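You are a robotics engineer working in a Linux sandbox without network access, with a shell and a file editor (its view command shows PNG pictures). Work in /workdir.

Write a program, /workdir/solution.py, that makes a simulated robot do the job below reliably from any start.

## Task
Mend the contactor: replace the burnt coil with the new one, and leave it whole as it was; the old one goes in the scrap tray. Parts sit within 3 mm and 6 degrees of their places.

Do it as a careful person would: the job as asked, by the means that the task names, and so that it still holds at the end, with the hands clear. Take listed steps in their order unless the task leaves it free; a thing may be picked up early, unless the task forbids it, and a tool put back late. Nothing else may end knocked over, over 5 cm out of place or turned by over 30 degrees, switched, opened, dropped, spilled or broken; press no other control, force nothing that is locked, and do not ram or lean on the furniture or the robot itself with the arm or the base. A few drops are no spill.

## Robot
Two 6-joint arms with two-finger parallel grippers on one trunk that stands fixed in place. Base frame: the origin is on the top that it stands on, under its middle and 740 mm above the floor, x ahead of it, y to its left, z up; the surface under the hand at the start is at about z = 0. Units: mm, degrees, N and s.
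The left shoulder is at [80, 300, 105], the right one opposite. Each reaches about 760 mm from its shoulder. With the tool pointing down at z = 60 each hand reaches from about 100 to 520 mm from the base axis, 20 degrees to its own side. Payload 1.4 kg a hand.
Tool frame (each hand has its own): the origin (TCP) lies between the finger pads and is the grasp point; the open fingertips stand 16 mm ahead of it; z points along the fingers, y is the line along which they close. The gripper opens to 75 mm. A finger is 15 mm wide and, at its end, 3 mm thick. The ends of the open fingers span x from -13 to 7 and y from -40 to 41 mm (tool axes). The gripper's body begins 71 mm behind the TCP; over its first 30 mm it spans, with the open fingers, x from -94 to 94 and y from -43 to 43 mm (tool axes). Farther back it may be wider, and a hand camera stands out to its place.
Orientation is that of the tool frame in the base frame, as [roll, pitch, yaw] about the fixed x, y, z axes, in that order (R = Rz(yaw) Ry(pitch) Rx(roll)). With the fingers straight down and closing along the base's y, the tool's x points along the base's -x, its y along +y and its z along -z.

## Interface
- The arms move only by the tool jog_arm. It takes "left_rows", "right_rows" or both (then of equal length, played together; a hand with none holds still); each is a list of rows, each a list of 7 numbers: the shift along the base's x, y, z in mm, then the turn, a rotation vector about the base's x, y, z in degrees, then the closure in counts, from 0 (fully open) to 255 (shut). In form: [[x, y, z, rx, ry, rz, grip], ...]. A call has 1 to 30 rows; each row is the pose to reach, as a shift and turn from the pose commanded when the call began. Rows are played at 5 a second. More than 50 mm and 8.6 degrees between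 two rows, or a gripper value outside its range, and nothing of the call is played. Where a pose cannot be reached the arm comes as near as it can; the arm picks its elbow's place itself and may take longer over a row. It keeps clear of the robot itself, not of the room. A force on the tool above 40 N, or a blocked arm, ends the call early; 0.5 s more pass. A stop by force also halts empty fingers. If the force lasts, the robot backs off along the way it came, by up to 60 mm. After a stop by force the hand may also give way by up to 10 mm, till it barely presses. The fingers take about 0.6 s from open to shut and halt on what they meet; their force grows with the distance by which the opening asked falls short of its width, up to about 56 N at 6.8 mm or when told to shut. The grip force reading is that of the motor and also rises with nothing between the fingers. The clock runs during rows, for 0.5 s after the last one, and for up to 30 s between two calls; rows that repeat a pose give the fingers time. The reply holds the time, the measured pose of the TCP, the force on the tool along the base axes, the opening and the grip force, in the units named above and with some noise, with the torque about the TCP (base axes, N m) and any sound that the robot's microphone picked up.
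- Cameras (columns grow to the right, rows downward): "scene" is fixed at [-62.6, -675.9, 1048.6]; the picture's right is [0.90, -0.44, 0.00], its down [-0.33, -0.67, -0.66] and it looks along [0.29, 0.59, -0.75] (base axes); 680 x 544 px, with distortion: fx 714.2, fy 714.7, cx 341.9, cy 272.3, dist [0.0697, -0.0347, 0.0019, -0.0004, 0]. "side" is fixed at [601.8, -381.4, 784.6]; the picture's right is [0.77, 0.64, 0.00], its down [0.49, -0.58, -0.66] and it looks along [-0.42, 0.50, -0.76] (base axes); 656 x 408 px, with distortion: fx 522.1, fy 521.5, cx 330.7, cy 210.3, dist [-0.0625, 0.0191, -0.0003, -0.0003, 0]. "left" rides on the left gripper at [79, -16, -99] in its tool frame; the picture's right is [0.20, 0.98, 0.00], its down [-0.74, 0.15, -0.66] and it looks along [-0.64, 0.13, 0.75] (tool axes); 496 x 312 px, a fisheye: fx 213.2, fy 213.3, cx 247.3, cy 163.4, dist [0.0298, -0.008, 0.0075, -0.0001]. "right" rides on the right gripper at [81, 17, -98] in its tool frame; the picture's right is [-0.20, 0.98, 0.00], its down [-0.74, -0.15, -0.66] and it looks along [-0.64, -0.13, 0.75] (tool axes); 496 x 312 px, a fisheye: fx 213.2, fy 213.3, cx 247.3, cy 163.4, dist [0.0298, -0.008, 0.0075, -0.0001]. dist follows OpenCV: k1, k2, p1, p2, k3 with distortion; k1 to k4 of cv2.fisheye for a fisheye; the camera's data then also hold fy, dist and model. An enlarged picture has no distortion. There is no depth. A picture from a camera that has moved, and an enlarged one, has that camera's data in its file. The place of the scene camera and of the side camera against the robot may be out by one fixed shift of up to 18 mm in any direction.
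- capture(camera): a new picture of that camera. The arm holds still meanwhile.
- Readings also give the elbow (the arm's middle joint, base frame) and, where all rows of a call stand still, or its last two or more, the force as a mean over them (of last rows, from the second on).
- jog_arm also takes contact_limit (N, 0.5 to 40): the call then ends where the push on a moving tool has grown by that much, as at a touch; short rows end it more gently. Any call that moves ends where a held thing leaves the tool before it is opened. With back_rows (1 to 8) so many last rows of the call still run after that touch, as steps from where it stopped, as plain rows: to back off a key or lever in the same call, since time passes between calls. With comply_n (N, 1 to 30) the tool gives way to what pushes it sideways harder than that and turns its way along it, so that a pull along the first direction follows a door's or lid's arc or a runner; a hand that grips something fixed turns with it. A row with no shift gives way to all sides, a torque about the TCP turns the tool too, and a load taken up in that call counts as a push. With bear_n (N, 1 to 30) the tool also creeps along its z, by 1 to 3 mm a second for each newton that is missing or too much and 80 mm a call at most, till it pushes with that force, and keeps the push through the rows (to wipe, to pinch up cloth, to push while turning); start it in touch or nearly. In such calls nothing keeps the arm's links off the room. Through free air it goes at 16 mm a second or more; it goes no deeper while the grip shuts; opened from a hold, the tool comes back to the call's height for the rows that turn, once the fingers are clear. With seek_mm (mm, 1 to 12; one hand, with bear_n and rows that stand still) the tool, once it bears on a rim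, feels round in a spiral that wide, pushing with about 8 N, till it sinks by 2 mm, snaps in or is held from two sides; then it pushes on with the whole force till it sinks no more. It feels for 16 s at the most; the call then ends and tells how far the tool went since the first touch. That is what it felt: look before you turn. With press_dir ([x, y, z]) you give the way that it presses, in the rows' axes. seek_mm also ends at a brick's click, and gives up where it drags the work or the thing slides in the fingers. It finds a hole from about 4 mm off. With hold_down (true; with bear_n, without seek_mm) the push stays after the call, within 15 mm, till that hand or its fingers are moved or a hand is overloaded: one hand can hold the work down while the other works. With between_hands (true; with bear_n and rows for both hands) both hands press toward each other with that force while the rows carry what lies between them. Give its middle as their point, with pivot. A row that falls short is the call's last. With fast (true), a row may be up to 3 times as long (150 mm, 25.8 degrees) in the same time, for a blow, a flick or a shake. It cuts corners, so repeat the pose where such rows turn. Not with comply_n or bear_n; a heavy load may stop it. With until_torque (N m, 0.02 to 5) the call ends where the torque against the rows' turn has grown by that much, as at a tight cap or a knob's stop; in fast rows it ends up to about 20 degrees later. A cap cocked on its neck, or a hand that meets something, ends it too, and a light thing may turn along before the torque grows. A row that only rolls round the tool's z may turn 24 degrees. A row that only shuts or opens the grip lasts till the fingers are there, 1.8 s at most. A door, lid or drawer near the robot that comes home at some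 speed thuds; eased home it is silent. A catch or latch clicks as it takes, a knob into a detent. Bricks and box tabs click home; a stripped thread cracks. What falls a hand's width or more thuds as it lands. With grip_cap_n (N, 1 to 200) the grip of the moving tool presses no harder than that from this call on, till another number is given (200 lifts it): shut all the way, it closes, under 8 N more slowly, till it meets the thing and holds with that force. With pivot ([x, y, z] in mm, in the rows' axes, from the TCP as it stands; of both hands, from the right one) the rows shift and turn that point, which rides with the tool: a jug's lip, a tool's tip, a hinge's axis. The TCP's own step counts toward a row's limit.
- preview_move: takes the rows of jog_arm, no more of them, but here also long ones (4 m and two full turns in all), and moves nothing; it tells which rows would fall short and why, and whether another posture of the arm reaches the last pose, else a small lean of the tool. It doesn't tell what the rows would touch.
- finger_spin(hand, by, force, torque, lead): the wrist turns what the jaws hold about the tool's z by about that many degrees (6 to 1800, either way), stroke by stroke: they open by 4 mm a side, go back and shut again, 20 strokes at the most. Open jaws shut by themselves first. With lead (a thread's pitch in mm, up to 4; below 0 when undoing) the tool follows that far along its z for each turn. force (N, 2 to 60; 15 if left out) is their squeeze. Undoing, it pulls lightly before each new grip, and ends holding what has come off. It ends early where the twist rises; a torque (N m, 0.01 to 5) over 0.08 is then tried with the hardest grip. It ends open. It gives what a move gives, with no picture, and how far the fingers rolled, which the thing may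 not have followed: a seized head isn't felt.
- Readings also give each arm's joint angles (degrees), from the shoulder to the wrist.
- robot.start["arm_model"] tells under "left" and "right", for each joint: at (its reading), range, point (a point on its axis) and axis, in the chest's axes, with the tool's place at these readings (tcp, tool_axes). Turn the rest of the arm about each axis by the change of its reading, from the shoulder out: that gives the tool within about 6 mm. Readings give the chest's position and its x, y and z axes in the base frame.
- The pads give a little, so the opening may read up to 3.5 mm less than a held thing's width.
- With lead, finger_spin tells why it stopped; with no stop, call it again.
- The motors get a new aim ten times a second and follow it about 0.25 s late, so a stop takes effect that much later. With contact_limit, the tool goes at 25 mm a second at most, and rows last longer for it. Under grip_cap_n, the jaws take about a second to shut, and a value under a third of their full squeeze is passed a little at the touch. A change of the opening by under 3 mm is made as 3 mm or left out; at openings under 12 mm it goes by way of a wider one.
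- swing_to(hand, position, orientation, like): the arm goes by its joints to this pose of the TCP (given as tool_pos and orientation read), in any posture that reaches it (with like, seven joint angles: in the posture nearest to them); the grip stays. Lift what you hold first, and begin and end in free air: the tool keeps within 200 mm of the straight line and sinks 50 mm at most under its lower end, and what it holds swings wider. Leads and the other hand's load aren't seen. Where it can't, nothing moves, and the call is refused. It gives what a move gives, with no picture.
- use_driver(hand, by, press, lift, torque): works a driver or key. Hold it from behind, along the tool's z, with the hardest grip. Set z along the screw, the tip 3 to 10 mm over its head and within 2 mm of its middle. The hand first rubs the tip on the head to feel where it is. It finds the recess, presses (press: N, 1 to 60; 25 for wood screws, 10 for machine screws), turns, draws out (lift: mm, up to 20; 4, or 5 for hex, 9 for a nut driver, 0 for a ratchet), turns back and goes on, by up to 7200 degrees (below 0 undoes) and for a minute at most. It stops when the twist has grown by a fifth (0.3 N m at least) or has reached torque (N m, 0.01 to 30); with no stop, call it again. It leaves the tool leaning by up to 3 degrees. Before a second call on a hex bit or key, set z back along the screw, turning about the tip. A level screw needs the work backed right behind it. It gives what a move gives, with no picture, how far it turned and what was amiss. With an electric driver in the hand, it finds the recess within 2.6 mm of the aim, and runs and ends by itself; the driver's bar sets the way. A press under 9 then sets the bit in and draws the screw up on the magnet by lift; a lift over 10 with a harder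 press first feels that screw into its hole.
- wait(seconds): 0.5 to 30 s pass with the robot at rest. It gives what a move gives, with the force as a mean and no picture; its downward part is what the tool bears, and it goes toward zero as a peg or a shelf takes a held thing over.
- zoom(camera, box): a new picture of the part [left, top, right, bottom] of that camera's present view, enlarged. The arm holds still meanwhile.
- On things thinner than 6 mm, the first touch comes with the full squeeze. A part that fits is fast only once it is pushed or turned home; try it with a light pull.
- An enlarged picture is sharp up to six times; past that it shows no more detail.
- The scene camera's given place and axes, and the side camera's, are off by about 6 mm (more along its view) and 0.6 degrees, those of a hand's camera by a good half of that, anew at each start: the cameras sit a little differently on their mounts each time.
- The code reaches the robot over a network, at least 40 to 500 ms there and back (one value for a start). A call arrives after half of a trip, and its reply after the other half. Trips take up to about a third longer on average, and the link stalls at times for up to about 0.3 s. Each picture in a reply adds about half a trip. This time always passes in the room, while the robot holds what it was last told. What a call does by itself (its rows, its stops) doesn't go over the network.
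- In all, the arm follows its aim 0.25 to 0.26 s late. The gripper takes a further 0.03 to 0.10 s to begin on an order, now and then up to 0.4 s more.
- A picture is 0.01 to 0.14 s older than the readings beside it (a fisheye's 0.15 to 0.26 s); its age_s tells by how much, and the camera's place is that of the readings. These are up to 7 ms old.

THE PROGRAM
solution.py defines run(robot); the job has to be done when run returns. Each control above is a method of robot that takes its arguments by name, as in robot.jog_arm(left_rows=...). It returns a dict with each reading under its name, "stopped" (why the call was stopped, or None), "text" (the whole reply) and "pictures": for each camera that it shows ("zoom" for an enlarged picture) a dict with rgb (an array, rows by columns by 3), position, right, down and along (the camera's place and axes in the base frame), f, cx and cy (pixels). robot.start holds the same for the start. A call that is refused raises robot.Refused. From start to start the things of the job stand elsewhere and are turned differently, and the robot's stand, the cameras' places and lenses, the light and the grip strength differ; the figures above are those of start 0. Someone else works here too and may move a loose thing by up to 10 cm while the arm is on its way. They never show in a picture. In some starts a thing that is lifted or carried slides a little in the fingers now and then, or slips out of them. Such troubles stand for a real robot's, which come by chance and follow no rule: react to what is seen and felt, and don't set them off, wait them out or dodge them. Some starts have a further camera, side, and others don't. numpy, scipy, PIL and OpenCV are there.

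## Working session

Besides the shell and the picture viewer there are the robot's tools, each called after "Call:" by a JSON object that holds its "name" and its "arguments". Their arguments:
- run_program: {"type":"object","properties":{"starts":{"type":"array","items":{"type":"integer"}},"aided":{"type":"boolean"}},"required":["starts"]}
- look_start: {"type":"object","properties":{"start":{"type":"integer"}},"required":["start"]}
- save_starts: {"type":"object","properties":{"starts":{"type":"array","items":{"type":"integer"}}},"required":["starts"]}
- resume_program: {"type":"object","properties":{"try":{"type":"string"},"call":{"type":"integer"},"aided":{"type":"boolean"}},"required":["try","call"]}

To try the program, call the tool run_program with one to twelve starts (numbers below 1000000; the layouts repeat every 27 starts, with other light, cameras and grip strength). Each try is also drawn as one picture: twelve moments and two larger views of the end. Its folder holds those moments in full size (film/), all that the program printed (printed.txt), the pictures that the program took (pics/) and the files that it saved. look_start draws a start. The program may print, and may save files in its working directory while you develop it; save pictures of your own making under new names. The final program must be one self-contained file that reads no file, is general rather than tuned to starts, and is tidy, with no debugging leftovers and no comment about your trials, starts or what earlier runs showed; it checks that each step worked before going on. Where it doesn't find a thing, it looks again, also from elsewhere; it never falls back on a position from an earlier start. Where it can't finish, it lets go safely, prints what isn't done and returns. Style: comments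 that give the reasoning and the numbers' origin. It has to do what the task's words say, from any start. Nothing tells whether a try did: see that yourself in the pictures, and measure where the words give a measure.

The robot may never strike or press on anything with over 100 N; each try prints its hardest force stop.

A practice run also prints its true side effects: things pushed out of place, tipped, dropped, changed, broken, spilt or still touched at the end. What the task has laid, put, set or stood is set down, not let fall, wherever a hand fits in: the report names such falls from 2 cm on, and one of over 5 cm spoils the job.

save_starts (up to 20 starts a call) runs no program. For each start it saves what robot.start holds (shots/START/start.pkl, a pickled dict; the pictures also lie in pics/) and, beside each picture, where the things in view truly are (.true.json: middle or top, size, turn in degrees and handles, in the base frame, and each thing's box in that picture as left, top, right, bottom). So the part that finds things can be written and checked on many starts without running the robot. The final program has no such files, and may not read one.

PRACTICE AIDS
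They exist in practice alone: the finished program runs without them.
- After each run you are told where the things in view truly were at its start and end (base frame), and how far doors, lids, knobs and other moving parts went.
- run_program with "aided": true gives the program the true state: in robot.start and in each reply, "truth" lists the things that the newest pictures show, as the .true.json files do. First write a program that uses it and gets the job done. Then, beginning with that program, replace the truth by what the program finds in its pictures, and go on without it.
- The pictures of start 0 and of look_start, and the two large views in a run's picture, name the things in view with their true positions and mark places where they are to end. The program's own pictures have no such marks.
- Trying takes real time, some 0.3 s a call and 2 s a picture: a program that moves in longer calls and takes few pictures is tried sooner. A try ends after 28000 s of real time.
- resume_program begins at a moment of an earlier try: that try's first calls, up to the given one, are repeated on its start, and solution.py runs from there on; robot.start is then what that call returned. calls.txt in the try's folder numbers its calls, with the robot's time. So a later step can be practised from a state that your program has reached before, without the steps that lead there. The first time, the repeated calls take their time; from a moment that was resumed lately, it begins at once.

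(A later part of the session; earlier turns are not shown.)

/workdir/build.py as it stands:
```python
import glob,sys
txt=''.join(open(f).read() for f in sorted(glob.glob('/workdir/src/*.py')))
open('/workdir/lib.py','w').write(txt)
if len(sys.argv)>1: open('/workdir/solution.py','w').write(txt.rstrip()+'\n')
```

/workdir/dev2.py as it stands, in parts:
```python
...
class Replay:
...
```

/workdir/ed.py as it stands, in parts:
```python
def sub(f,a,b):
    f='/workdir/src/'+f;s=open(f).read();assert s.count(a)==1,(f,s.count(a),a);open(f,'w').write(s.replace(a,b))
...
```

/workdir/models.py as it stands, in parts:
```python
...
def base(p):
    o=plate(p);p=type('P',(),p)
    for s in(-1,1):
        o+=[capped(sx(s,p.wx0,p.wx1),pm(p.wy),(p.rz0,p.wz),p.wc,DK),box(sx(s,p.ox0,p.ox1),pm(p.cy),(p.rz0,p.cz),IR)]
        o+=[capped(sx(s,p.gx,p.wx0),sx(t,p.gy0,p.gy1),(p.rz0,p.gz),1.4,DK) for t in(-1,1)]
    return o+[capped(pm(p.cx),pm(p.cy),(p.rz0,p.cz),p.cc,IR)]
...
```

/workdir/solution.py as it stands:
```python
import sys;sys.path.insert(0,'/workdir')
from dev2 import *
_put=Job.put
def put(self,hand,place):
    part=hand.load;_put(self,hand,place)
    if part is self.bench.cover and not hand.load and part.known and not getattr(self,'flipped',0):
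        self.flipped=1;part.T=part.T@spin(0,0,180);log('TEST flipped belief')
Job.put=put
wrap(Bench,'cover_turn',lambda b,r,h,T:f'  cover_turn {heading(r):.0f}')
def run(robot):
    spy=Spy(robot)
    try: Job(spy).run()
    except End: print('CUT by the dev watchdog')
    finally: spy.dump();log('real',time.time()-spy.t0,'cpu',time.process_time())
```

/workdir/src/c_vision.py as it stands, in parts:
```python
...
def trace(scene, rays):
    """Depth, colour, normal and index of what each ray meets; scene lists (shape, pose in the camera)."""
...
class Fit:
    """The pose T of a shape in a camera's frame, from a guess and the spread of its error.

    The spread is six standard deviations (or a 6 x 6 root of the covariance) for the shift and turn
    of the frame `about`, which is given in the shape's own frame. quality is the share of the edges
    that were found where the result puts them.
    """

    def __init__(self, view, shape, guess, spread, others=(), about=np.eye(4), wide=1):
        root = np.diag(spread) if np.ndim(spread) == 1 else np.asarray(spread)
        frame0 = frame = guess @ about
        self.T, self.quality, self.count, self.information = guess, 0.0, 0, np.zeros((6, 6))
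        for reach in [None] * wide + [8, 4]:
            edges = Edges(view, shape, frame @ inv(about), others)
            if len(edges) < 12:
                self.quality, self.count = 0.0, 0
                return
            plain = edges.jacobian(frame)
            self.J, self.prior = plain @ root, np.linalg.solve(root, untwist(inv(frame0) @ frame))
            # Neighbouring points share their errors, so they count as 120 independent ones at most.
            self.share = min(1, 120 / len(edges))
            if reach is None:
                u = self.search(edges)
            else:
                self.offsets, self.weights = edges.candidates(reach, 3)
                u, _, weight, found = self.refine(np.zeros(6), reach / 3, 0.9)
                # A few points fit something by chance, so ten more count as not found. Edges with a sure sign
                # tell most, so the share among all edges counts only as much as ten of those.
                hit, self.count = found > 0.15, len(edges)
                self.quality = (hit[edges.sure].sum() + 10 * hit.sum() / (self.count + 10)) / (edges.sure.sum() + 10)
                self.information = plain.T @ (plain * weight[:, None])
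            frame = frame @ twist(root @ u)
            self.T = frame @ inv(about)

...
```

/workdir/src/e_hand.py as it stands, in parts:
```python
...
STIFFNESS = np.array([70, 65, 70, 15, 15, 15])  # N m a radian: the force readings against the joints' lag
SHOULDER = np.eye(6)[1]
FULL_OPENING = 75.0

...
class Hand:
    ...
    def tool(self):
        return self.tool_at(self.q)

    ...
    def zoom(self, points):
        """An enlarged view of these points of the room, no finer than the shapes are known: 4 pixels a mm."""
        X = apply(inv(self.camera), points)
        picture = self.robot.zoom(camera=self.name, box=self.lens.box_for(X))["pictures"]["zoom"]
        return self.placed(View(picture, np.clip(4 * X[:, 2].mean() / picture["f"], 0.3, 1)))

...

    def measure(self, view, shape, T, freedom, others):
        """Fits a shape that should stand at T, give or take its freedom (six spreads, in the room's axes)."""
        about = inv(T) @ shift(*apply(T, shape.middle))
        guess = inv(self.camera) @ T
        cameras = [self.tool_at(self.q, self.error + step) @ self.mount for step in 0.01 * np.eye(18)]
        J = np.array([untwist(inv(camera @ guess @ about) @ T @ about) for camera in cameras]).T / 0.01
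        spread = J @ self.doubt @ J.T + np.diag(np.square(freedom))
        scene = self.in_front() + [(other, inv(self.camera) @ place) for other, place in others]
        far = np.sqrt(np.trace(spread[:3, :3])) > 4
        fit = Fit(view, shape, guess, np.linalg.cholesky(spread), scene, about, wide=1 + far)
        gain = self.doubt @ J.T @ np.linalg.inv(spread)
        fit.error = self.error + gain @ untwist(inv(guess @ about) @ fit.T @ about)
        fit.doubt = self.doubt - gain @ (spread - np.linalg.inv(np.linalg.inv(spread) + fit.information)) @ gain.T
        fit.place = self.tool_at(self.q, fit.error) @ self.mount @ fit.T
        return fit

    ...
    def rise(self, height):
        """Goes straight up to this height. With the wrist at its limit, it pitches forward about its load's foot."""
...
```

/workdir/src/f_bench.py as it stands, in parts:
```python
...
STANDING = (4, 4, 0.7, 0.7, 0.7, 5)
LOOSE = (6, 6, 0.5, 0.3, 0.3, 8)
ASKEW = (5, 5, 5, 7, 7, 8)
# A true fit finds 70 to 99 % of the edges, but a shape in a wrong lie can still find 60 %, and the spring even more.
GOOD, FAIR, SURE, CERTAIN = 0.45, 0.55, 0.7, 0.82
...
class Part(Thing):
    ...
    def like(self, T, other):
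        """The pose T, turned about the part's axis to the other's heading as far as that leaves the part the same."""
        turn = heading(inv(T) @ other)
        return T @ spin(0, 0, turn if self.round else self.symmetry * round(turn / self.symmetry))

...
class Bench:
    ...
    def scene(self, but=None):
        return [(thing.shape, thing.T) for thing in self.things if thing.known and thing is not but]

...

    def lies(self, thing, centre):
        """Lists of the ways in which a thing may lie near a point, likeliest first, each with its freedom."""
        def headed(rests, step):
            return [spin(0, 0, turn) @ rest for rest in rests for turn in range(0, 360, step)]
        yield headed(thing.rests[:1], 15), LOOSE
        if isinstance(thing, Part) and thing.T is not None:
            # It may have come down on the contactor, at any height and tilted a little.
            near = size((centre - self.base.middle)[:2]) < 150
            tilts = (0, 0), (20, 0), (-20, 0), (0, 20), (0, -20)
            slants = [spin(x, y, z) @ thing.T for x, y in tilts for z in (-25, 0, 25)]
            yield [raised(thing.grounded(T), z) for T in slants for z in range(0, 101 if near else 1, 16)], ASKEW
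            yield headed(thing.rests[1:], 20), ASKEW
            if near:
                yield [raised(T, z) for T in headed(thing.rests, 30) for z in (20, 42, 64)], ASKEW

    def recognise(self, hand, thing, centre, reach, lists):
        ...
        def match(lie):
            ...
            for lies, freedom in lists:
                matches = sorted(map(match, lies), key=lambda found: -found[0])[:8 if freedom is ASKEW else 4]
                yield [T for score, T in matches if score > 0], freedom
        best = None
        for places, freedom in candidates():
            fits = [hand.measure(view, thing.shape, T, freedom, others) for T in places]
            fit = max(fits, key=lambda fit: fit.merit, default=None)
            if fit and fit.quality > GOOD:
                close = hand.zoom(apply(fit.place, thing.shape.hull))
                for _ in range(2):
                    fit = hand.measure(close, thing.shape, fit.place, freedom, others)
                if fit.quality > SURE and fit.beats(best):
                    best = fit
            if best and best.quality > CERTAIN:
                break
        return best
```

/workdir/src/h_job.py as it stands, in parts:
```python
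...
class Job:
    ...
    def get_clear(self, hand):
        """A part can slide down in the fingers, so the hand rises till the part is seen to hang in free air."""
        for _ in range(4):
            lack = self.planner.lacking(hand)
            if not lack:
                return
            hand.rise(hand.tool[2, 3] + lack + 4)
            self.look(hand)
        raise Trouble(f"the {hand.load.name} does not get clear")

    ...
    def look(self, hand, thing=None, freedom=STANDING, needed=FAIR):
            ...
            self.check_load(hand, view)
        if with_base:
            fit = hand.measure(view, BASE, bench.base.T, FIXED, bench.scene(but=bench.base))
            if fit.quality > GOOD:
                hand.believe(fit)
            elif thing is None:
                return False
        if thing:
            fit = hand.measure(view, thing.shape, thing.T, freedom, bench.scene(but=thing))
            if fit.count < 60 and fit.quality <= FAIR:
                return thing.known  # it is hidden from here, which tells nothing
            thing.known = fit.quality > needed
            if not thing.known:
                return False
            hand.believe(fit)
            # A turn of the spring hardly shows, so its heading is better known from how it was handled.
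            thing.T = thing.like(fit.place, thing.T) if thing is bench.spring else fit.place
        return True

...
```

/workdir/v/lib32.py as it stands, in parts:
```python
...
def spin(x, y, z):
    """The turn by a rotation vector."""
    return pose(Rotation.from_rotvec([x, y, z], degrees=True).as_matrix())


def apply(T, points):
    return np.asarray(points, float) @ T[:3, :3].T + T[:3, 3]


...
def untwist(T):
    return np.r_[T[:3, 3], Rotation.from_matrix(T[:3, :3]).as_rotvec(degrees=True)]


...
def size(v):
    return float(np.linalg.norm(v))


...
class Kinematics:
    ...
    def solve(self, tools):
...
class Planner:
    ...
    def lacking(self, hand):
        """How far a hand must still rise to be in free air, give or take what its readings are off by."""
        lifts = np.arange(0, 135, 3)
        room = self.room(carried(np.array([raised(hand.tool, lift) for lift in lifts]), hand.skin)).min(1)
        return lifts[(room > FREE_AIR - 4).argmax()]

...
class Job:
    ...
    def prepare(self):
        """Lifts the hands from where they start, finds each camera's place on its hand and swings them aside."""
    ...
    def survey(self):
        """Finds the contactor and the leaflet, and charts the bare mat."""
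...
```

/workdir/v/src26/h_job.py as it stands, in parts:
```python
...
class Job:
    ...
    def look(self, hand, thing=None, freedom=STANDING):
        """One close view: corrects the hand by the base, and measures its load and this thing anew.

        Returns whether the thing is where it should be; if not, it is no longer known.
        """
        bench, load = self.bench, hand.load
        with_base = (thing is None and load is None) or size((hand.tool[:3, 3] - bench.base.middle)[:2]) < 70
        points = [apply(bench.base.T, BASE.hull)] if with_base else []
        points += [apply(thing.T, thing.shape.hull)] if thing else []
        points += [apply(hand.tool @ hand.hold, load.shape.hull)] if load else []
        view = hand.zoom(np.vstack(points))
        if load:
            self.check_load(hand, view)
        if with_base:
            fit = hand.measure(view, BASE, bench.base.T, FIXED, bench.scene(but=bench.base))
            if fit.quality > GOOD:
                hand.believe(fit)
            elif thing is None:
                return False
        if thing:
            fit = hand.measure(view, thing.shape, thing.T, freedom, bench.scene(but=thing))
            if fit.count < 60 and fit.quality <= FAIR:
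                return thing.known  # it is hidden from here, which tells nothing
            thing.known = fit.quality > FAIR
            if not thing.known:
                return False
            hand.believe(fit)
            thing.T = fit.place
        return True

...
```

View /workdir/v/a.png

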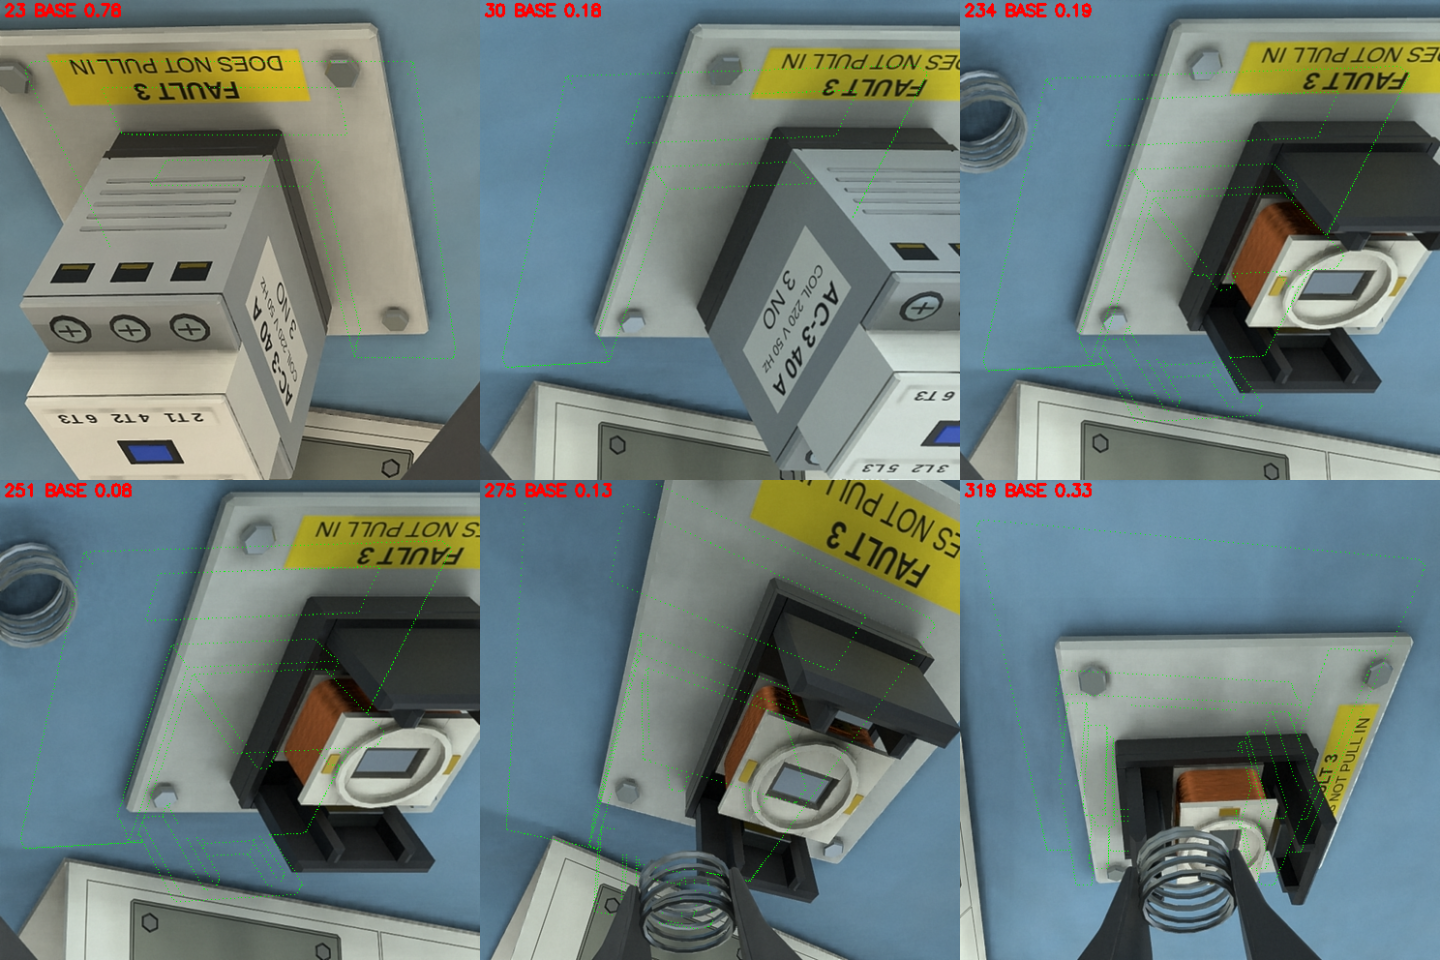

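```bash
cd /workdir && cat > t63.py <<'E'
"""residuals of the base at the lookouts in the survey"""
import sys;from dev2 import *
from multiprocessing import Pool
def one(d):
    KEEP[0]=True;rb=Replay(d,until=34);j=Job(rb)
    try: j.prepare();j.survey()
    except (End,Trouble) as e: pass
    s=d[5:].ljust(12)
    for f in FITS:
        if f['name']=='BASE':
            r=untwist(inv(f['guess']@f['about'])@f['T']@f['about'])
            s+=' | %2d q%.2f %4.1fmm %3.1fd m%4.1f'%(f['call'],f['q'],size(r[:3]),size(r[3:]),size(np.linalg.solve(f['spread'],r)))
    return s+' '+str(j.bench.base.T[:2,3].round() if j.bench.base.T is not None else '')
if __name__=='__main__':
    with Pool(2) as p:
        for s in p.imap(one,sys.argv[1:]): print(s,flush=True)
E
time OMP_NUM_THREADS=1 python3 t63.py runs/031_start*/ runs/032_start*/ 2>&1 | tee v/before63.txt; grep -i -E "contactor|base|housing" runs/032_start68/printed.txt | head
```

```text
031_start27/ | 20 q1.00  3.7mm 0.2d m 3.1 | 23 q0.95  4.9mm 1.1d m 1.5 | 27 q0.97  4.2mm 0.1d m 0.4 | 30 q0.86 20.8mm 2.4d m 3.7 [317.  88.]
031_start30/ | 20 q0.87  2.0mm 0.3d m 1.8 | 23 q0.89 11.4mm 1.6d m 2.4 | 27 q0.99  3.0mm 0.5d m 1.3 | 30 q0.91 16.5mm 2.9d m 3.3 [311. -16.]
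031_start35/ | 20 q0.99  1.7mm 0.3d m 0.8 | 23 q0.86 17.0mm 1.1d m 3.6 | 27 q0.99  2.0mm 0.3d m 0.9 | 30 q0.94  3.2mm 1.0d m 2.4 [255.  29.]
031_start36/ | 20 q0.99  3.2mm 0.4d m 1.5 | 23 q0.85 18.3mm 2.8d m 3.2 | 27 q0.99  2.2mm 0.3d m 1.0 | 30 q0.89  7.0mm 1.1d m 1.6 [261. -19.]
031_start37/ | 21 q0.99  2.4mm 0.6d m 2.3 | 24 q0.77 15.2mm 2.3d m 2.2 | 28 q0.94  7.4mm 0.4d m 2.5 | 31 q0.92  7.8mm 1.5d m 2.4 [359. 125.]
031_start38/ | 20 q0.99  2.8mm 0.2d m 1.8 | 23 q0.89 12.0mm 2.2d m 2.3 | 27 q0.98  2.8mm 0.2d m 1.0 | 30 q0.97  5.6mm 1.4d m 2.3 [303. -18.]
031_start40/ | 20 q0.98  5.2mm 0.4d m 3.8 | 23 q0.91  5.7mm 1.1d m 1.7 | 27 q0.93  6.0mm 0.4d m 1.1 | 30 q0.86 20.3mm 2.5d m 3.5 [361.  91.]
031_start42/ | 21 q0.88  5.3mm 0.5d m 2.4 | 24 q0.86 15.2mm 2.6d m 2.4 | 28 q0.86  2.7mm 0.3d m 1.9 | 31 q0.86  6.9mm 1.5d m 1.5 [361. -81.]
031_start43/ | 20 q0.99  5.5mm 0.2d m 1.9 | 23 q0.87  4.6mm 1.0d m 2.3 | 27 q0.98  3.0mm 0.3d m 1.2 | 30 q0.92  9.2mm 1.7d m 2.4 [358. -24.]
031_start44/ | 20 q0.98  5.4mm 0.4d m 2.5 | 23 q0.88 10.9mm 2.7d m 3.1 | 27 q0.98  2.7mm 0.3d m 1.9 | 30 q0.93  3.2mm 1.4d m 2.1 [364. -28.]
031_start45/ | 20 q0.95  3.9mm 0.6d m 1.6 | 23 q0.81 23.9mm 3.0d m 4.1 | 27 q0.99  5.1mm 0.3d m 2.4 | 30 q0.94  4.7mm 1.5d m 2.3 [371. -26.]
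031_start46/ | 20 q0.95  4.1mm 0.5d m 4.2 | 23 q0.94 10.6mm 1.3d m 2.3 | 27 q0.93  2.8mm 0.3d m 0.7 | 30 q0.89 15.7mm 1.4d m 3.7 [317.  81.]
032_start54/ | 20 q0.99  3.8mm 0.4d m 3.4 | 23 q0.91  6.7mm 1.9d m 2.1 | 27 q0.98  3.4mm 0.3d m 0.8 | 30 q0.86 22.2mm 2.5d m 3.9 [321.  89.]
032_start55/ | 31 q0.99  2.5mm 0.2d m 0.8 | 34 q0.88 12.8mm 1.4d m 2.7 [255. -25.]
032_start56/ | 20 q1.00  4.6mm 0.5d m 3.5 | 23 q0.87  9.3mm 1.5d m 2.1 | 27 q0.97  4.0mm 0.7d m 1.8 | 30 q0.84 12.8mm 1.5d m 2.7 [368.  92.]
032_start57/ | 20 q0.98  3.4mm 0.3d m 2.1 | 23 q0.94 12.2mm 1.7d m 2.3 | 27 q0.99  2.5mm 0.5d m 1.6 | 30 q0.92 14.7mm 2.9d m 3.5 [311. -15.]
032_start58/ | 20 q0.91  4.7mm 0.8d m 3.0 | 23 q0.89  8.8mm 1.2d m 2.6 | 27 q0.98  3.7mm 0.2d m 1.7 | 30 q0.90  5.1mm 1.5d m 2.4 [307. -58.]
032_start59/ | 20 q0.99  4.5mm 0.4d m 3.1 | 23 q0.97  7.0mm 1.7d m 1.8 | 27 q0.96  6.2mm 0.3d m 2.6 | 30 q0.91  7.9mm 1.1d m 2.5 [343.  36.]
032_start60/ | 20 q0.98  5.2mm 0.4d m 2.6 | 23 q0.84 15.8mm 1.2d m 3.0 | 27 q0.99  4.5mm 0.4d m 2.5 | 30 q0.92 10.3mm 2.1d m 2.6 [349. -19.]
032_start61/ | 20 q0.98  4.1mm 0.5d m 2.3 | 23 q0.97 10.6mm 2.3d m 2.3 | 27 q0.97  5.5mm 0.4d m 2.6 | 30 q0.90 11.3mm 2.4d m 2.6 [357.  34.]
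032_start66/ | 20 q0.99  4.3mm 0.3d m 1.8 | 23 q0.93  9.1mm 1.4d m 3.0 | 27 q0.98  4.6mm 0.2d m 2.2 | 30 q0.96  2.5mm 1.3d m 2.8 [290. -22.]
032_start68/ | 20 q0.99  4.7mm 0.4d m 2.6 | 23 q0.78 17.1mm 2.6d m 3.0 | 27 q0.97  5.2mm 1.0d m 2.6 | 30 q0.18 15.3mm 2.2d m 2.2 [381.  35.]
The contactor is mended, and the burnt coil is in the scrap tray.
real	1m43.532s
user	3m18.595s
sys	0m0.846s
```

```bash
cd /workdir && cat runs/03[012]_*/log.txt | grep "fit BASE" | sed 's/.*q=\([0-9.]*\) n=\([0-9]*\).*/\1 \2/' | awk '{b=int($1*10)/10;c[b]++} END{for(k in c)print k,c[k]}' | sort; grep "fit BASE q=0\.[0-6]" runs/03[012]_*/log.txt | grep -v start68 | cut -c1-130 | head -30;  cat runs/03[012]_*/log.txt | grep "fit BASE" | sed 's/.*q=\([0-9.]*\) n=\([0-9]*\).*/\2/' | sort -n | head -20 | tr '\n' ' '; cat src/g_planner.py
```

```text
0 1
0.1 9
0.2 2
0.3 2
0.4 1
0.5 5
0.6 9
0.7 22
0.8 126
0.9 1447
1 11
runs/030_start1/log.txt:[359]     fit BASE q=0.62 n=711 f=526 d=[-1.1  0.5 -0.2 -0.  -0.   0.1]
runs/030_start14/log.txt:[30]     fit BASE q=0.20 n=1061 f=900 d=[-12.2  -3.3  -7.3  -0.8   1.6  -0.2]
runs/030_start5/log.txt:[375]     fit BASE q=0.68 n=804 f=540 d=[ 0.7 -0.8  0.6 -0.1 -0.  -0. ]
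runs/030_start6/log.txt:[362]     fit BASE q=0.69 n=825 f=524 d=[-1.2  0.5  0.4 -0.   0.1  0.1]
runs/031_start27/log.txt:[439]     fit BASE q=0.51 n=775 f=778 d=[ 0.9  0.8  0.2 -0.  -0.1  0.2]
runs/031_start35/log.txt:[404]     fit BASE q=0.68 n=739 f=510 d=[-0.   0.2  0.7  0.  -0.1  0.1]
runs/031_start42/log.txt:[342]     fit BASE q=0.67 n=765 f=515 d=[-1.2  1.1  0.3  0.   0.   0.1]
runs/031_start44/log.txt:[338]     fit BASE q=0.67 n=728 f=528 d=[-0.9 -0.5  0.3 -0.   0.  -0.1]
runs/031_start45/log.txt:[344]     fit BASE q=0.68 n=743 f=523 d=[-0.1 -0.  -0.4  0.1 -0.1  0. ]
runs/032_start55/log.txt:[339]     fit BASE q=0.61 n=609 f=426 d=[-0.2  0.2  0.4  0.   0.1 -0. ]
runs/032_start58/log.txt:[362]     fit BASE q=0.68 n=736 f=516 d=[ 0.2 -0.4 -0.1 -0.1 -0.1 -0.2]
113 113 122 123 123 253 263 271 273 285 344 344 355 371 375 400 406 434 436 436 # ----------------------------------------------------------------------------------------------
# Planning: which hand, which grasp, where to set a part down, and the way there.
# ----------------------------------------------------------------------------------------------

FREE_AIR = 12  # mm between a hand, or its load, and anything else before it may leave its upright path
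SPARE = 1.5  # mm and degrees that a plan keeps in reserve, as a part never sits in the fingers quite as planned
CRUISE = 48  # mm over the table in between: that clears the tray and the coils wherever they have been moved

# The upright path to a grasp: how far the hand must rise from it, empty and loaded, and how wide it can open.
Column = namedtuple("Column", "empty loaded opening")
# Where a part may go: poses, their costs, and a test of a pose's index that is too slow to make for all.
Goals = namedtuple("Goals", "place poses costs suits", defaults=[lambda k: True])


def hand_balls(side):
    """Centres and radii of balls that fill the gripper's body, the camera on its stick and the wrist."""
    return np.array([(x, y, -77, 10) for x in range(-88, 3, 18) for y in (-38, -13, 13, 38)]
                    + [(x, y, -96, 20) for x in (-76, -44, -12) for y in (-26, 26)]
                    + [(30, -5 * side, -92, 12), (55, -11 * side, -95, 12), (79, -16 * side, -99, 20)]
                    + [(-44, 0, z, 45) for z in (-130, -170, -210, -250)], float)


class Planner:
    def __init__(self, bench, hands):
        self.bench, self.hands = bench, hands
        self.random = np.random.default_rng(0)
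        self.mishaps = []  # where the tool was at each trouble since a part last got to its place

    def room(self, points, but=None):
        """Each point's distance from the table and the things."""
        return np.minimum(self.bench.clearance(points, but), points[..., 2])

    def body_room(self, hand, q):
        """For each posture, the least distance of hand and forearm from the things and the waiting arm."""
        balls = hand_balls(hand.side)
        forearm = carried(twist(hand.error[:6]) @ hand.arm.links(q)[2], np.linspace(*hand.arm.points[2:4], 6))
        centres = np.concatenate([carried(hand.tool_at(q), balls[:, :3]), forearm], axis=1)
        # The waiting arm takes up two corners of the table: one for its foot and elbow, one for its hand.
        waiting = np.min([np.maximum(centres[..., 0] - x, y + hand.side * centres[..., 1])
                          for x, y in ((140, 200), (200, 335))], axis=0)
        return (np.minimum(self.room(centres), waiting) - np.r_[balls[:, 3], [50] * 6]).min(1)

    def strain(self, hand, tools, spare):
        """What these poses cost: nearness to a joint's limit, a stretched or folded elbow, a joint turned far."""
        q = hand.joints_for(tools)
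        slack, elbow = hand.slack(q), q[..., 2]
        cost = (np.maximum(10 - slack, 0) / 3 + np.maximum(80 - elbow, 0) / 7 + np.maximum(elbow - 115, 0) / 5
                + np.maximum(q[..., 0] - 55, 0) / 8 + (q[..., 5] / 60) ** 2 + ((q[..., 4] - 90) / 40) ** 2)
        # The next plan should not be the one that has just failed: not within 40 mm and 20 degrees of it.
        for T in self.mishaps:
            apart = ((tools - T) ** 2 * (4, 4, 4, 40.0 ** -2)).sum((1, 2))
            cost += 8 * np.exp(-apart) + self.random.random(cost.shape)
        return np.where(slack > 1.5 + spare, cost, np.inf)

    def column(self, hand, part, T, grasp, width, spare):
        """The Column for this grasp of the part at T; None where it is blocked or out of reach."""
        lifts = np.arange(0, 135, 5)
        tools = np.array([raised(T @ grasp, lift) for lift in lifts])
        tools = tools[:np.cumprod(np.isfinite(self.strain(hand, tools, spare))).sum()]
        if len(tools) < 3:
            return None
        was, part.T = part.T, T
        try:
            body = self.body_room(hand, hand.joints_for(tools))
            if body[0] < 2 + 2 * spare:
                return None
            shut, load = (self.room(carried(tools, points), part).min(1)
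                          for points in (finger_points(round(width)), apply(inv(grasp), part.skin)))
            # 10 mm free on each side of the part, or less where something stands near.
            for opening in (round(min(width + gap, FULL_OPENING)) for gap in (20, 13, 8)):
                wide = self.room(carried(tools, finger_points(opening)), part).min(1)
                span = np.vstack([np.linspace((0, -opening / 2, 16), (0, opening / 2, 16), 9), finger_points(opening)])
                over = part.distance(carried(tools, span)).min(1)
                tops = [np.min(rooms, axis=0) >= FREE_AIR for rooms in ((body, wide, over), (body, shut, load))]
                way = slice(0, max(top.argmax() for top in tops) + 1)
                if (all(top.any() for top in tops) and body[way].min() >= 2 + 2 * spare
                        and min(wide[way].min(), shut[way].min()) >= 0.8 + spare / 2):
                    return Column(*(lifts[top.argmax()] for top in tops), opening)
        finally:
            part.T = was
        return None

    @staticmethod
    def downward(part, T):
        """Indices of the grasps that come from above, within 55 degrees, and close about level."""
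        tools = T @ part.grasps
        return np.flatnonzero((tools[:, 2, 2] < -0.57) & (np.abs(tools[:, 2, 1]) < 0.57))

    def spots(self, part):
        """Places of bare mat with room for the part and the fingers, and what each costs."""
        bench, radius = self.bench, size((part.shape.high - part.shape.low)[:2]) / 2
        bare = CELL * cv2.distanceTransform(np.pad(bench.bare, 1).astype(np.uint8), cv2.DIST_L2, 5)[1:-1, 1:-1]
        points = CELLS[::6, ::6][(bare[::6, ::6] > radius + 12) & (CELLS[::6, ::6, 0] < 520)]
        gap = bench.clearance(points + (0, 0, 4), but=part) - radius
        offset = apply(inv(bench.base.T), points)
        # Close by, but not crowded, and not where the camera hangs while a hand is in the contactor.
        cost = (np.linalg.norm(offset, axis=1) / 60 + np.maximum(80 - gap, 0) / 12
                + 4 * ((np.abs(offset[:, 1]) < 90) & (offset[:, 0] > -220)) + np.maximum(offset[:, 0] - 30, 0) / 30)
        return points[gap > 25], cost[gap > 25]

    def goals(self, part, place, lies):
        """Goals for the part in its seat, or in one of these lies in the tray or on the table."""
        if place == "seat":
            turns = np.arange(0, 360, part.symmetry)
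            # Even the round spring goes back as it was, where that is no trouble.
            return Goals(place, np.array([self.bench.seat(part) @ spin(0, 0, turn) for turn in turns]),
                         part.round * np.minimum(turns, 360 - turns) / 20)
        if place == "tray":
            points, costs = apply(self.bench.tray.T, [(x, 0, TRAY_FLOOR) for x in (0, 30, -30)]), np.array([0, 3, 3])
        else:
            points, costs = self.spots(part)
        headed = np.array([spin(0, 0, turn) @ lie for lie in lies for turn in range(0, 360, 30)])
        poses = np.tile(headed, (len(points), 1, 1))
        poses[:, :3, 3] += np.repeat(points, len(headed), axis=0)
        return Goals(place, poses, np.repeat(costs, len(headed)))

    def destination(self, hand, part, grasp, width, goals, spare):
        """The cheapest of these goals that the hand reaches with this grasp, as (cost, pose, column), or None."""
        possible = np.flatnonzero(np.isfinite(goals.costs) & (goals.poses[:, 2] @ grasp[:, 2] < -0.57))
        if len(possible):
            costs = goals.costs[possible] + self.strain(hand, goals.poses[possible] @ grasp, spare)
            for k in np.argsort(costs)[:min(np.isfinite(costs).sum(), 30)]:
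                T = goals.poses[possible[k]]
                column = goals.suits(possible[k]) and self.column(hand, part, T, grasp, width, spare)
                if column:
                    return costs[k] + (width + 20 - column.opening) / 4, T, column
        return None

    def stops(self, part, rests, onward, slanted=False):
        """Goals on the table, in these rests, from which one new grasp takes the part to the onward goals."""
        grips = [(hand, part.grasps[k], part.widths[k]) for hand in self.hands for rest in rests
                 for k in self.random.permutation(self.downward(part, rest))[:60 // len(rests)]]
        grips = [(hand, *grip) for hand, *grip in grips if self.destination(hand, part, *grip, onward, SPARE)]
        pairs = [(lie, rest) for rest in rests for lie in (part.toppling(rest) if slanted else [rest])]
        released, settled = (self.goals(part, "table", lies) for lies in zip(*pairs))
        strains = np.array([self.strain(hand, settled.poses @ grasp, SPARE) for hand, grasp, _ in grips]
                           + [np.full(len(settled.poses), np.inf)])

        @lru_cache(maxsize=None)
        def suits(k):
            return any(self.column(grips[j][0], part, settled.poses[k], *grips[j][1:], SPARE)
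                       for j in np.argsort(strains[:, k])[:6] if np.isfinite(strains[j, k]))
        return Goals("table", released.poses, released.costs + strains.min(0), suits)

    def stages(self, part, T, place):
        """Where a part that lies as in T may go next, best first: to its place, or to a stop on the way."""
        upright, lie = part.rests[:1], max(part.rests, key=lambda rest: rest[2, :3] @ T[2, :3])
        final = self.goals(part, place, upright)
        yield final
        if lean(T) < 45:
            if place != "table":
                yield self.stops(part, upright, final)
            return
        # A fallen part is stood up by quarter turns, after a stop that gives it the heading for that.
        standing = self.goals(part, "table", upright + part.toppling(upright[0]))
        yield standing
        if place == "tray":
            yield self.goals(part, place, [lie])
        if lean(T) > 120:
            standing = self.stops(part, [rest for rest in part.rests if 60 < lean(rest) < 120], standing, slanted=True)
            yield standing
        yield self.stops(part, [lie], standing)

    def best_grip(self, part, place, spare):
        """The hand and grasp with which the part comes nearest to its place, as (hand, grasp, width, column)."""
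        usable = self.downward(part, part.T)
        choices = [(cost + part.awkward[k], hand, part.grasps[k], part.widths[k]) for hand in self.hands
                   for k, cost in zip(usable, self.strain(hand, part.T @ part.grasps[usable], spare)) if cost < np.inf]
        choices.sort(key=lambda choice: choice[0])

        @lru_cache(maxsize=None)
        def column(k):
            return self.column(choices[k][1], part, part.T, *choices[k][2:], spare)
        for goals in self.stages(part, part.T, place) if any(map(column, range(len(choices)))) else ():
            found = []
            for k, (cost, hand, grasp, width) in enumerate(choices[:200]):
                end = column(k) and self.destination(hand, part, grasp, width, goals, spare)
                if end:
                    found.append((cost + end[0] + (width + 20 - column(k).opening) / 4, k))
                if len(found) == 8:
                    break
            if found:
                k = min(found)[1]
                return *choices[k][1:], column(k)
        return None

    def taking(self, part, place):
        """The best grip; failing that a tighter one, or one that only brings the part to a better spot."""
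        for aim, spare in product(dict.fromkeys((place, "table")), (SPARE, 0.3)):
            grip = self.best_grip(part, aim, spare)
            if grip:
                return grip
        part.known = False  # it may have been seen wrongly
        raise Trouble(f"no hand can get at the {part.name}")

    def leaving(self, hand, place):
        """Where the hand takes its load, as (place, pose, column)."""
        part = hand.load
        stages = [self.stages(part, hand.tool @ hand.hold, aim) for aim in dict.fromkeys((place, "table"))]
        # One that has turned too far in the fingers for all that is laid down in any way.
        for goals in chain(*stages, [self.goals(part, "table", part.rests)]):
            end = self.destination(hand, part, inv(hand.hold), hand.width, goals, 0)
            if end:
                return goals.place, *end[1:]
        raise Trouble(f"there is no place for the {part.name}")

    def lacking(self, hand):
        """How far a hand must still rise to be in free air, give or take what its readings are off by."""
        lifts = np.arange(0, 135, 3)
        room = self.room(carried(np.array([raised(hand.tool, lift) for lift in lifts]), hand.skin)).min(1)
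        return lifts[(room > FREE_AIR - 4).argmax()]

    def route(self, hand, goal):
        """Joint angles along a free way to these; with less room to spare only where there is no other."""
        points = hand.skin

        def measure(q):
            tools = hand.tool_at(q)
            X = carried(tools, points)
            return tools[:, :3, 3], np.minimum(self.room(X).min(1), self.body_room(hand, q)), X[..., 2].min(1)
        ends = np.array([hand.q, goal])
        ends_at, ends_room, ends_low = measure(ends)
        for comfort in (1, 0.5, 0):
            def free(q):
                """Away from both ends the way keeps 25 mm of room, as the arm cuts corners, and its height."""
                at, room, low = measure(q)
                away = comfort * np.linalg.norm(at[:, None] - ends_at, axis=2)
                aside = comfort * np.linalg.norm((at[:, None] - ends_at)[..., :2], axis=2)
                least_room = np.minimum((np.minimum(ends_room, FREE_AIR) - 2 + away / 5).min(1), 10 + 15 * comfort)
                least_low = np.minimum((ends_low - 3 + aside).min(1), comfort * np.clip(ends_low[1] - 3, CRUISE, 100))
                return (room >= least_room) & (low >= least_low)
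            path = self.search(hand, ends, free)
            if path is not None:
                return path
        raise Trouble("no free way")

    @staticmethod
    def search(hand, ends, free):
        """A short and low path between two postures, or None.

        Postures above and beside the direct way are the nodes of a graph. Its shortest path is checked,
        and blocked legs are struck out till one is free.
        """
        def leg(a, b):
            """1.5 degrees of a joint move the tool by about 10 mm."""
            return np.linspace(a, b, int(np.abs(b - a).max() / 1.5) + 2)[1:]
        if free(leg(*ends)).all():
            return leg(*ends)
        direct = hand.tool_at(np.linspace(*ends, 7))
        rises = np.array([0, 20, 40, 60, 80, 105, 135, 170, 220])
        heights = np.r_[direct[:, 2, 3].min() + rises, direct[[0, -1], 2, 3] + 15]
        offsets = [(0, 0), (60, 0), (-60, 0), (0, 60), (0, -60), (-60, 100 * hand.side)]
        tools = np.array([shift(x, y, z - T[2, 3]) @ T for T in direct for z in heights for x, y in offsets])
        q = hand.within_limits(np.vstack([ends, hand.joints_for(tools)]), 2)
        nodes = np.vstack([ends, q[free(q)]])
        at = hand.tool_at(nodes)[:, :3, 3]
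        length = np.linalg.norm(at[:, None] - at, axis=2) + np.linalg.norm(nodes[:, None] - nodes, axis=2)
        # What is carried high falls far if it slips. Legs join neighbours only, so that most of them are free.
        cost = 10 + length * (1 + (at[:, None, 2] + at[:, 2]) / 300)
        cost[length > 60 + length[0, 1] / 4] = np.inf
        checked = set()
        for _ in range(200):
            towards_goal, way = dijkstra(cost, indices=1, return_predecessors=True)[1], [0]
            if towards_goal[0] < 0:
                break
            while way[-1] != 1:
                way.append(towards_goal[way[-1]])
            for a, b in set(zip(way, way[1:])) - checked:
                if free(leg(nodes[a], nodes[b])).all():
                    checked.add((a, b))
                else:
                    cost[a, b] = cost[b, a] = np.inf
            if checked.issuperset(zip(way, way[1:])):
                return np.vstack([leg(nodes[a], nodes[b]) for a, b in zip(way, way[1:])])
        return None
```

```bash
cd /workdir && cat > e41.py <<'E'
from ed import *
sub('src/c_vision.py','''    of the frame `about`, which is given in the shape's own frame. quality is the share of the edges
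    that were found where the result puts them.
''','''    of the frame `about`, which is given in the shape's own frame. quality is the share of the edges
    that were found where the result puts them, and closeness their mean match.
''')
sub('src/c_vision.py','''        self.T, self.quality, self.count, self.information = guess, 0.0, 0, np.zeros((6, 6))
''','''        self.T, self.closeness, self.information = guess, 0.0, np.zeros((6, 6))
''')
sub('src/c_vision.py','''                hit, self.count = found > 0.15, len(edges)
''','''                hit, self.count, self.closeness = found > 0.15, len(edges), found.mean()
''')
sub('src/e_hand.py','''    def measure(self, view, shape, T, freedom, others):
        """Fits a shape that should stand at T, give or take its freedom (six spreads, in the room's axes)."""
''','''    def measure(self, view, shape, T, freedom, others, seen=None):
        """Fits a shape that should stand at T, give or take its freedom (six spreads, in the room's axes).

        The search begins where it should appear, or where it was `seen` before the camera a moment ago.
        """
''')
sub('src/e_hand.py','''        spread = J @ self.doubt @ J.T + np.diag(np.square(freedom))
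''','''        spread, searched = (J @ self.doubt @ J.T + np.diag(np.square(free))
                            for free in (freedom, np.minimum(freedom, SEARCH)))
''')
sub('src/e_hand.py','''        far = np.sqrt(np.trace(spread[:3, :3])) > 4
        fit = Fit(view, shape, guess, np.linalg.cholesky(spread), scene, about, wide=1 + far)
''','''        far = np.sqrt(np.trace(searched[:3, :3])) > 4
        fit = Fit(view, shape, guess if seen is None else seen, np.linalg.cholesky(searched), scene, about, 1 + far)
''')
sub('src/e_hand.py','''SHOULDER = np.eye(6)[1]
''','''SEARCH = (6, 6, 5, 7, 7, 8)  # mm and degrees: how near a sliding match comes, however free the thing is
SHOULDER = np.eye(6)[1]
''')
sub('src/f_bench.py','''LOOSE = (6, 6, 0.5, 0.3, 0.3, 8)
ASKEW = (5, 5, 5, 7, 7, 8)
''','''LOOSE = (200, 200, 0.5, 0.3, 0.3, 90)  # anywhere on the table: it tells the hand its height and tilt, but no more
ASKEW = (200, 200, 50, 90, 90, 90)
''')
sub('src/f_bench.py','''    def lies(self, thing, centre):
''','''    def measure(self, hand, view, thing, T, freedom, seen=None):
        """Fits a thing near the pose T.

        A wrong turn of the spring about its axis misplaces it by up to 3 mm and yet fits fairly. So twelve
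        are tried, and another than the present one is taken where it matches clearly more closely.
        """
        turns = [spin(0, 0, turn) for turn in range(0, 360 if thing is self.spring else 1, 30)]
        fits = [hand.measure(view, thing.shape, T @ turn, freedom, self.scene(but=thing),
                             None if seen is None else seen @ turn) for turn in turns]
        return max(fits, key=lambda fit: fit.closeness + 0.015 * (fit is fits[0]))

    def lies(self, thing, centre):
''')
sub('src/f_bench.py','''                close = hand.zoom(apply(fit.place, thing.shape.hull))
                for _ in range(2):
                    fit = hand.measure(close, thing.shape, fit.place, freedom, others)
''','''                close = hand.zoom(apply(hand.camera @ fit.T, thing.shape.hull))
                for _ in range(2):
                    fit = self.measure(hand, close, thing, fit.place, freedom, seen=fit.T)
''')
sub('src/h_job.py','''            fit = hand.measure(view, thing.shape, thing.T, freedom, bench.scene(but=thing))
''','''            fit = bench.measure(hand, view, thing, thing.T, freedom)
''')
sub('src/h_job.py','''            # A turn of the spring hardly shows, so its heading is better known from how it was handled.
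            thing.T = thing.like(fit.place, thing.T) if thing is bench.spring else fit.place
''','''            thing.T = fit.place
''')
sub('src/h_job.py','''        for _ in range(4):
            lack = self.planner.lacking(hand)
            if not lack:
                return
            hand.rise(hand.tool[2, 3] + lack + 4)
''','''        for extra in (4, 10, 16, 22):  # a loaded arm can stay a centimetre under its command
            lack = self.planner.lacking(hand)
            if not lack:
                return
            hand.rise(hand.tool[2, 3] + lack + extra)
''')
E
python3 e41.py && python3 build.py && time OMP_NUM_THREADS=1 python3 t63.py runs/031_start*/ runs/032_start*/ runs/030_start14/ 2>&1 | tee v/after63.txt
```

```text
Traceback (most recent call last):
  File "/workdir/e41.py", line 2, in <module>
    sub('src/c_vision.py','''    of the frame `about`, which is given in the shape's own frame. quality is the share of the edges
    ~~~^^^^^^^^^^^^^^^^^^^^^^^^^^^^^^^^^^^^^^^^^^^^^^^^^^^^^^^^^^^^^^^^^^^^^^^^^^^^^^^^^^^^^^^^^^^^^^^^^^^^^^^^^^^^^^^^^^^^^^^^^^
  File "/workdir/ed.py", line 2, in sub
    f='/workdir/src/'+f;s=open(f).read();assert s.count(a)==1,(f,s.count(a),a);open(f,'w').write(s.replace(a,b))
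                          ~~~~^^^
FileNotFoundError: [Errno 2] No such file or directory: '/workdir/src/src/c_vision.py'
```

```bash
cd /workdir && sed -i "s#sub('src/#sub('#" e41.py && python3 e41.py && python3 build.py && time OMP_NUM_THREADS=1 python3 t63.py runs/031_start*/ runs/032_start*/ runs/030_start14/ 2>&1 | tee v/after63.txt
```

```text
031_start27/ | 20 q1.00  3.7mm 0.2d m 3.0 | 23 q0.95  4.8mm 1.0d m 1.4 | 27 q0.98  4.4mm 0.2d m 0.8 | 30 q0.95 10.6mm 1.7d m 2.0 [311.  79.]
031_start30/ | 20 q0.99  2.8mm 0.4d m 2.1 | 23 q0.99  4.8mm 1.2d m 1.6 | 27 q0.99  3.0mm 0.4d m 1.3 | 30 q0.99  8.9mm 1.6d m 2.3 [295. -18.]
031_start35/ | 20 q0.99  1.8mm 0.3d m 1.1 | 23 q0.84 12.5mm 0.3d m 3.2 | 27 q0.96  2.1mm 0.1d m 1.2 | 30 q0.84  6.9mm 0.3d m 2.0 [254.  32.]
031_start36/ | 20 q0.99  3.1mm 0.3d m 1.2 | 23 q0.97  8.1mm 1.8d m 2.3 | 27 q0.99  2.2mm 0.3d m 1.2 | 30 q0.90  7.6mm 0.9d m 2.3 [244. -20.]
031_start37/ | 21 q1.00  3.0mm 0.4d m 2.6 | 24 q0.84  6.5mm 1.0d m 1.3 | 28 q0.94  7.3mm 0.4d m 2.4 | 31 q0.96  7.6mm 1.4d m 2.3 [351. 132.]
031_start38/ | 20 q0.99  2.8mm 0.3d m 1.8 | 23 q0.98  7.5mm 1.2d m 1.5 | 27 q0.98  3.0mm 0.2d m 1.4 | 30 q0.99  4.1mm 0.7d m 2.6 [293. -21.]
031_start40/ | 20 q0.98  5.0mm 0.4d m 3.6 | 23 q0.81  7.4mm 0.4d m 1.8 | 27 q0.93  6.0mm 0.3d m 1.1 | 30 q0.97  4.4mm 1.1d m 1.6 [351.  78.]
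031_start42/ | 21 q0.88  5.4mm 0.5d m 2.3 | 24 q0.95  5.1mm 0.9d m 1.2 | 28 q0.86  2.7mm 0.3d m 1.9 | 31 q0.87  5.3mm 1.1d m 1.0 [349. -71.]
031_start43/ | 20 q0.99  5.7mm 0.2d m 2.2 | 23 q0.89  6.9mm 0.4d m 2.4 | 27 q0.98  2.9mm 0.3d m 1.0 | 30 q0.97  5.4mm 1.6d m 1.9 [352. -21.]
031_start44/ | 20 q0.98  5.4mm 0.4d m 2.3 | 23 q0.91  6.4mm 0.9d m 2.0 | 27 q0.98  5.6mm 0.2d m 2.9 | 30 q0.91  4.0mm 1.3d m 2.8 [352. -24.]
031_start45/ | 20 q0.95  3.8mm 0.5d m 1.5 | 23 q0.87  9.2mm 1.5d m 2.5 | 27 q0.99  5.2mm 0.3d m 2.4 | 30 q0.94  5.3mm 1.4d m 2.3 [362. -17.]
031_start46/ | 20 q0.95  4.1mm 0.5d m 4.2 | 23 q0.97  9.6mm 1.4d m 2.0 | 27 q0.92  3.0mm 0.3d m 1.2 | 30 q0.88 11.6mm 1.2d m 3.1 [317.  75.]
032_start54/ | 20 q0.99  3.6mm 0.4d m 3.3 | 23 q0.94  5.3mm 1.4d m 1.7 | 27 q0.98  3.6mm 0.3d m 1.0 | 30 q0.95 10.0mm 1.5d m 2.0 [312.  79.]
032_start55/ | 31 q0.99  2.4mm 0.2d m 1.3 | 34 q0.89  6.8mm 1.0d m 2.6 [263. -21.]
032_start56/ | 20 q0.99  4.2mm 0.4d m 3.0 | 23 q0.90  5.3mm 0.9d m 1.7 | 27 q0.97  4.3mm 0.4d m 1.9 | 30 q0.90  5.1mm 0.2d m 2.0 [361.  80.]
032_start57/ | 20 q0.99  3.3mm 0.3d m 2.0 | 23 q0.99  4.8mm 1.1d m 1.5 | 27 q0.99  2.4mm 0.6d m 1.9 | 30 q0.99  8.3mm 1.8d m 2.7 [296. -17.]
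032_start58/ | 20 q0.91  4.7mm 0.8d m 2.9 | 23 q0.89  8.7mm 1.2d m 2.3 | 27 q0.98  4.0mm 0.2d m 2.1 | 30 q0.91 13.2mm 0.9d m 2.7 [299. -65.]
032_start59/ | 20 q0.99  4.2mm 0.4d m 2.8 | 23 q0.94  8.3mm 1.3d m 2.2 | 27 q0.96  6.2mm 0.3d m 2.5 | 30 q0.83 16.3mm 0.4d m 3.4 [333.  32.]
032_start60/ | 20 q0.98  5.2mm 0.4d m 2.7 | 23 q0.85 15.1mm 1.1d m 2.7 | 27 q0.99  4.6mm 0.4d m 2.4 | 30 q0.92  1.4mm 1.1d m 2.1 [343. -25.]
032_start61/ | 20 q0.98  4.2mm 0.5d m 2.8 | 23 q0.96 10.6mm 2.0d m 2.6 | 27 q0.98  5.6mm 0.4d m 2.5 | 30 q0.98  3.7mm 0.7d m 1.5 [343.  27.]
032_start66/ | 20 q0.99  4.4mm 0.3d m 1.8 | 23 q0.81 18.4mm 0.4d m 3.7 | 27 q0.98  4.8mm 0.3d m 2.4 | 30 q0.90 10.6mm 0.3d m 2.9 [277. -23.]
032_start68/ | 20 q0.99  4.8mm 0.3d m 2.6 | 23 q0.92  5.3mm 1.3d m 2.3 | 27 q0.98  4.5mm 0.6d m 1.9 | 30 q0.98 20.4mm 2.7d m 3.4 [354.  34.]
030_start14/ | 20 q0.99  4.6mm 0.3d m 2.5 | 23 q0.92  4.3mm 1.1d m 2.3 | 27 q0.98  4.9mm 1.1d m 2.6 | 30 q0.99 23.5mm 2.9d m 3.5 [353.  32.]
real	1m54.140s
user	3m38.915s
sys	0m0.961s
```

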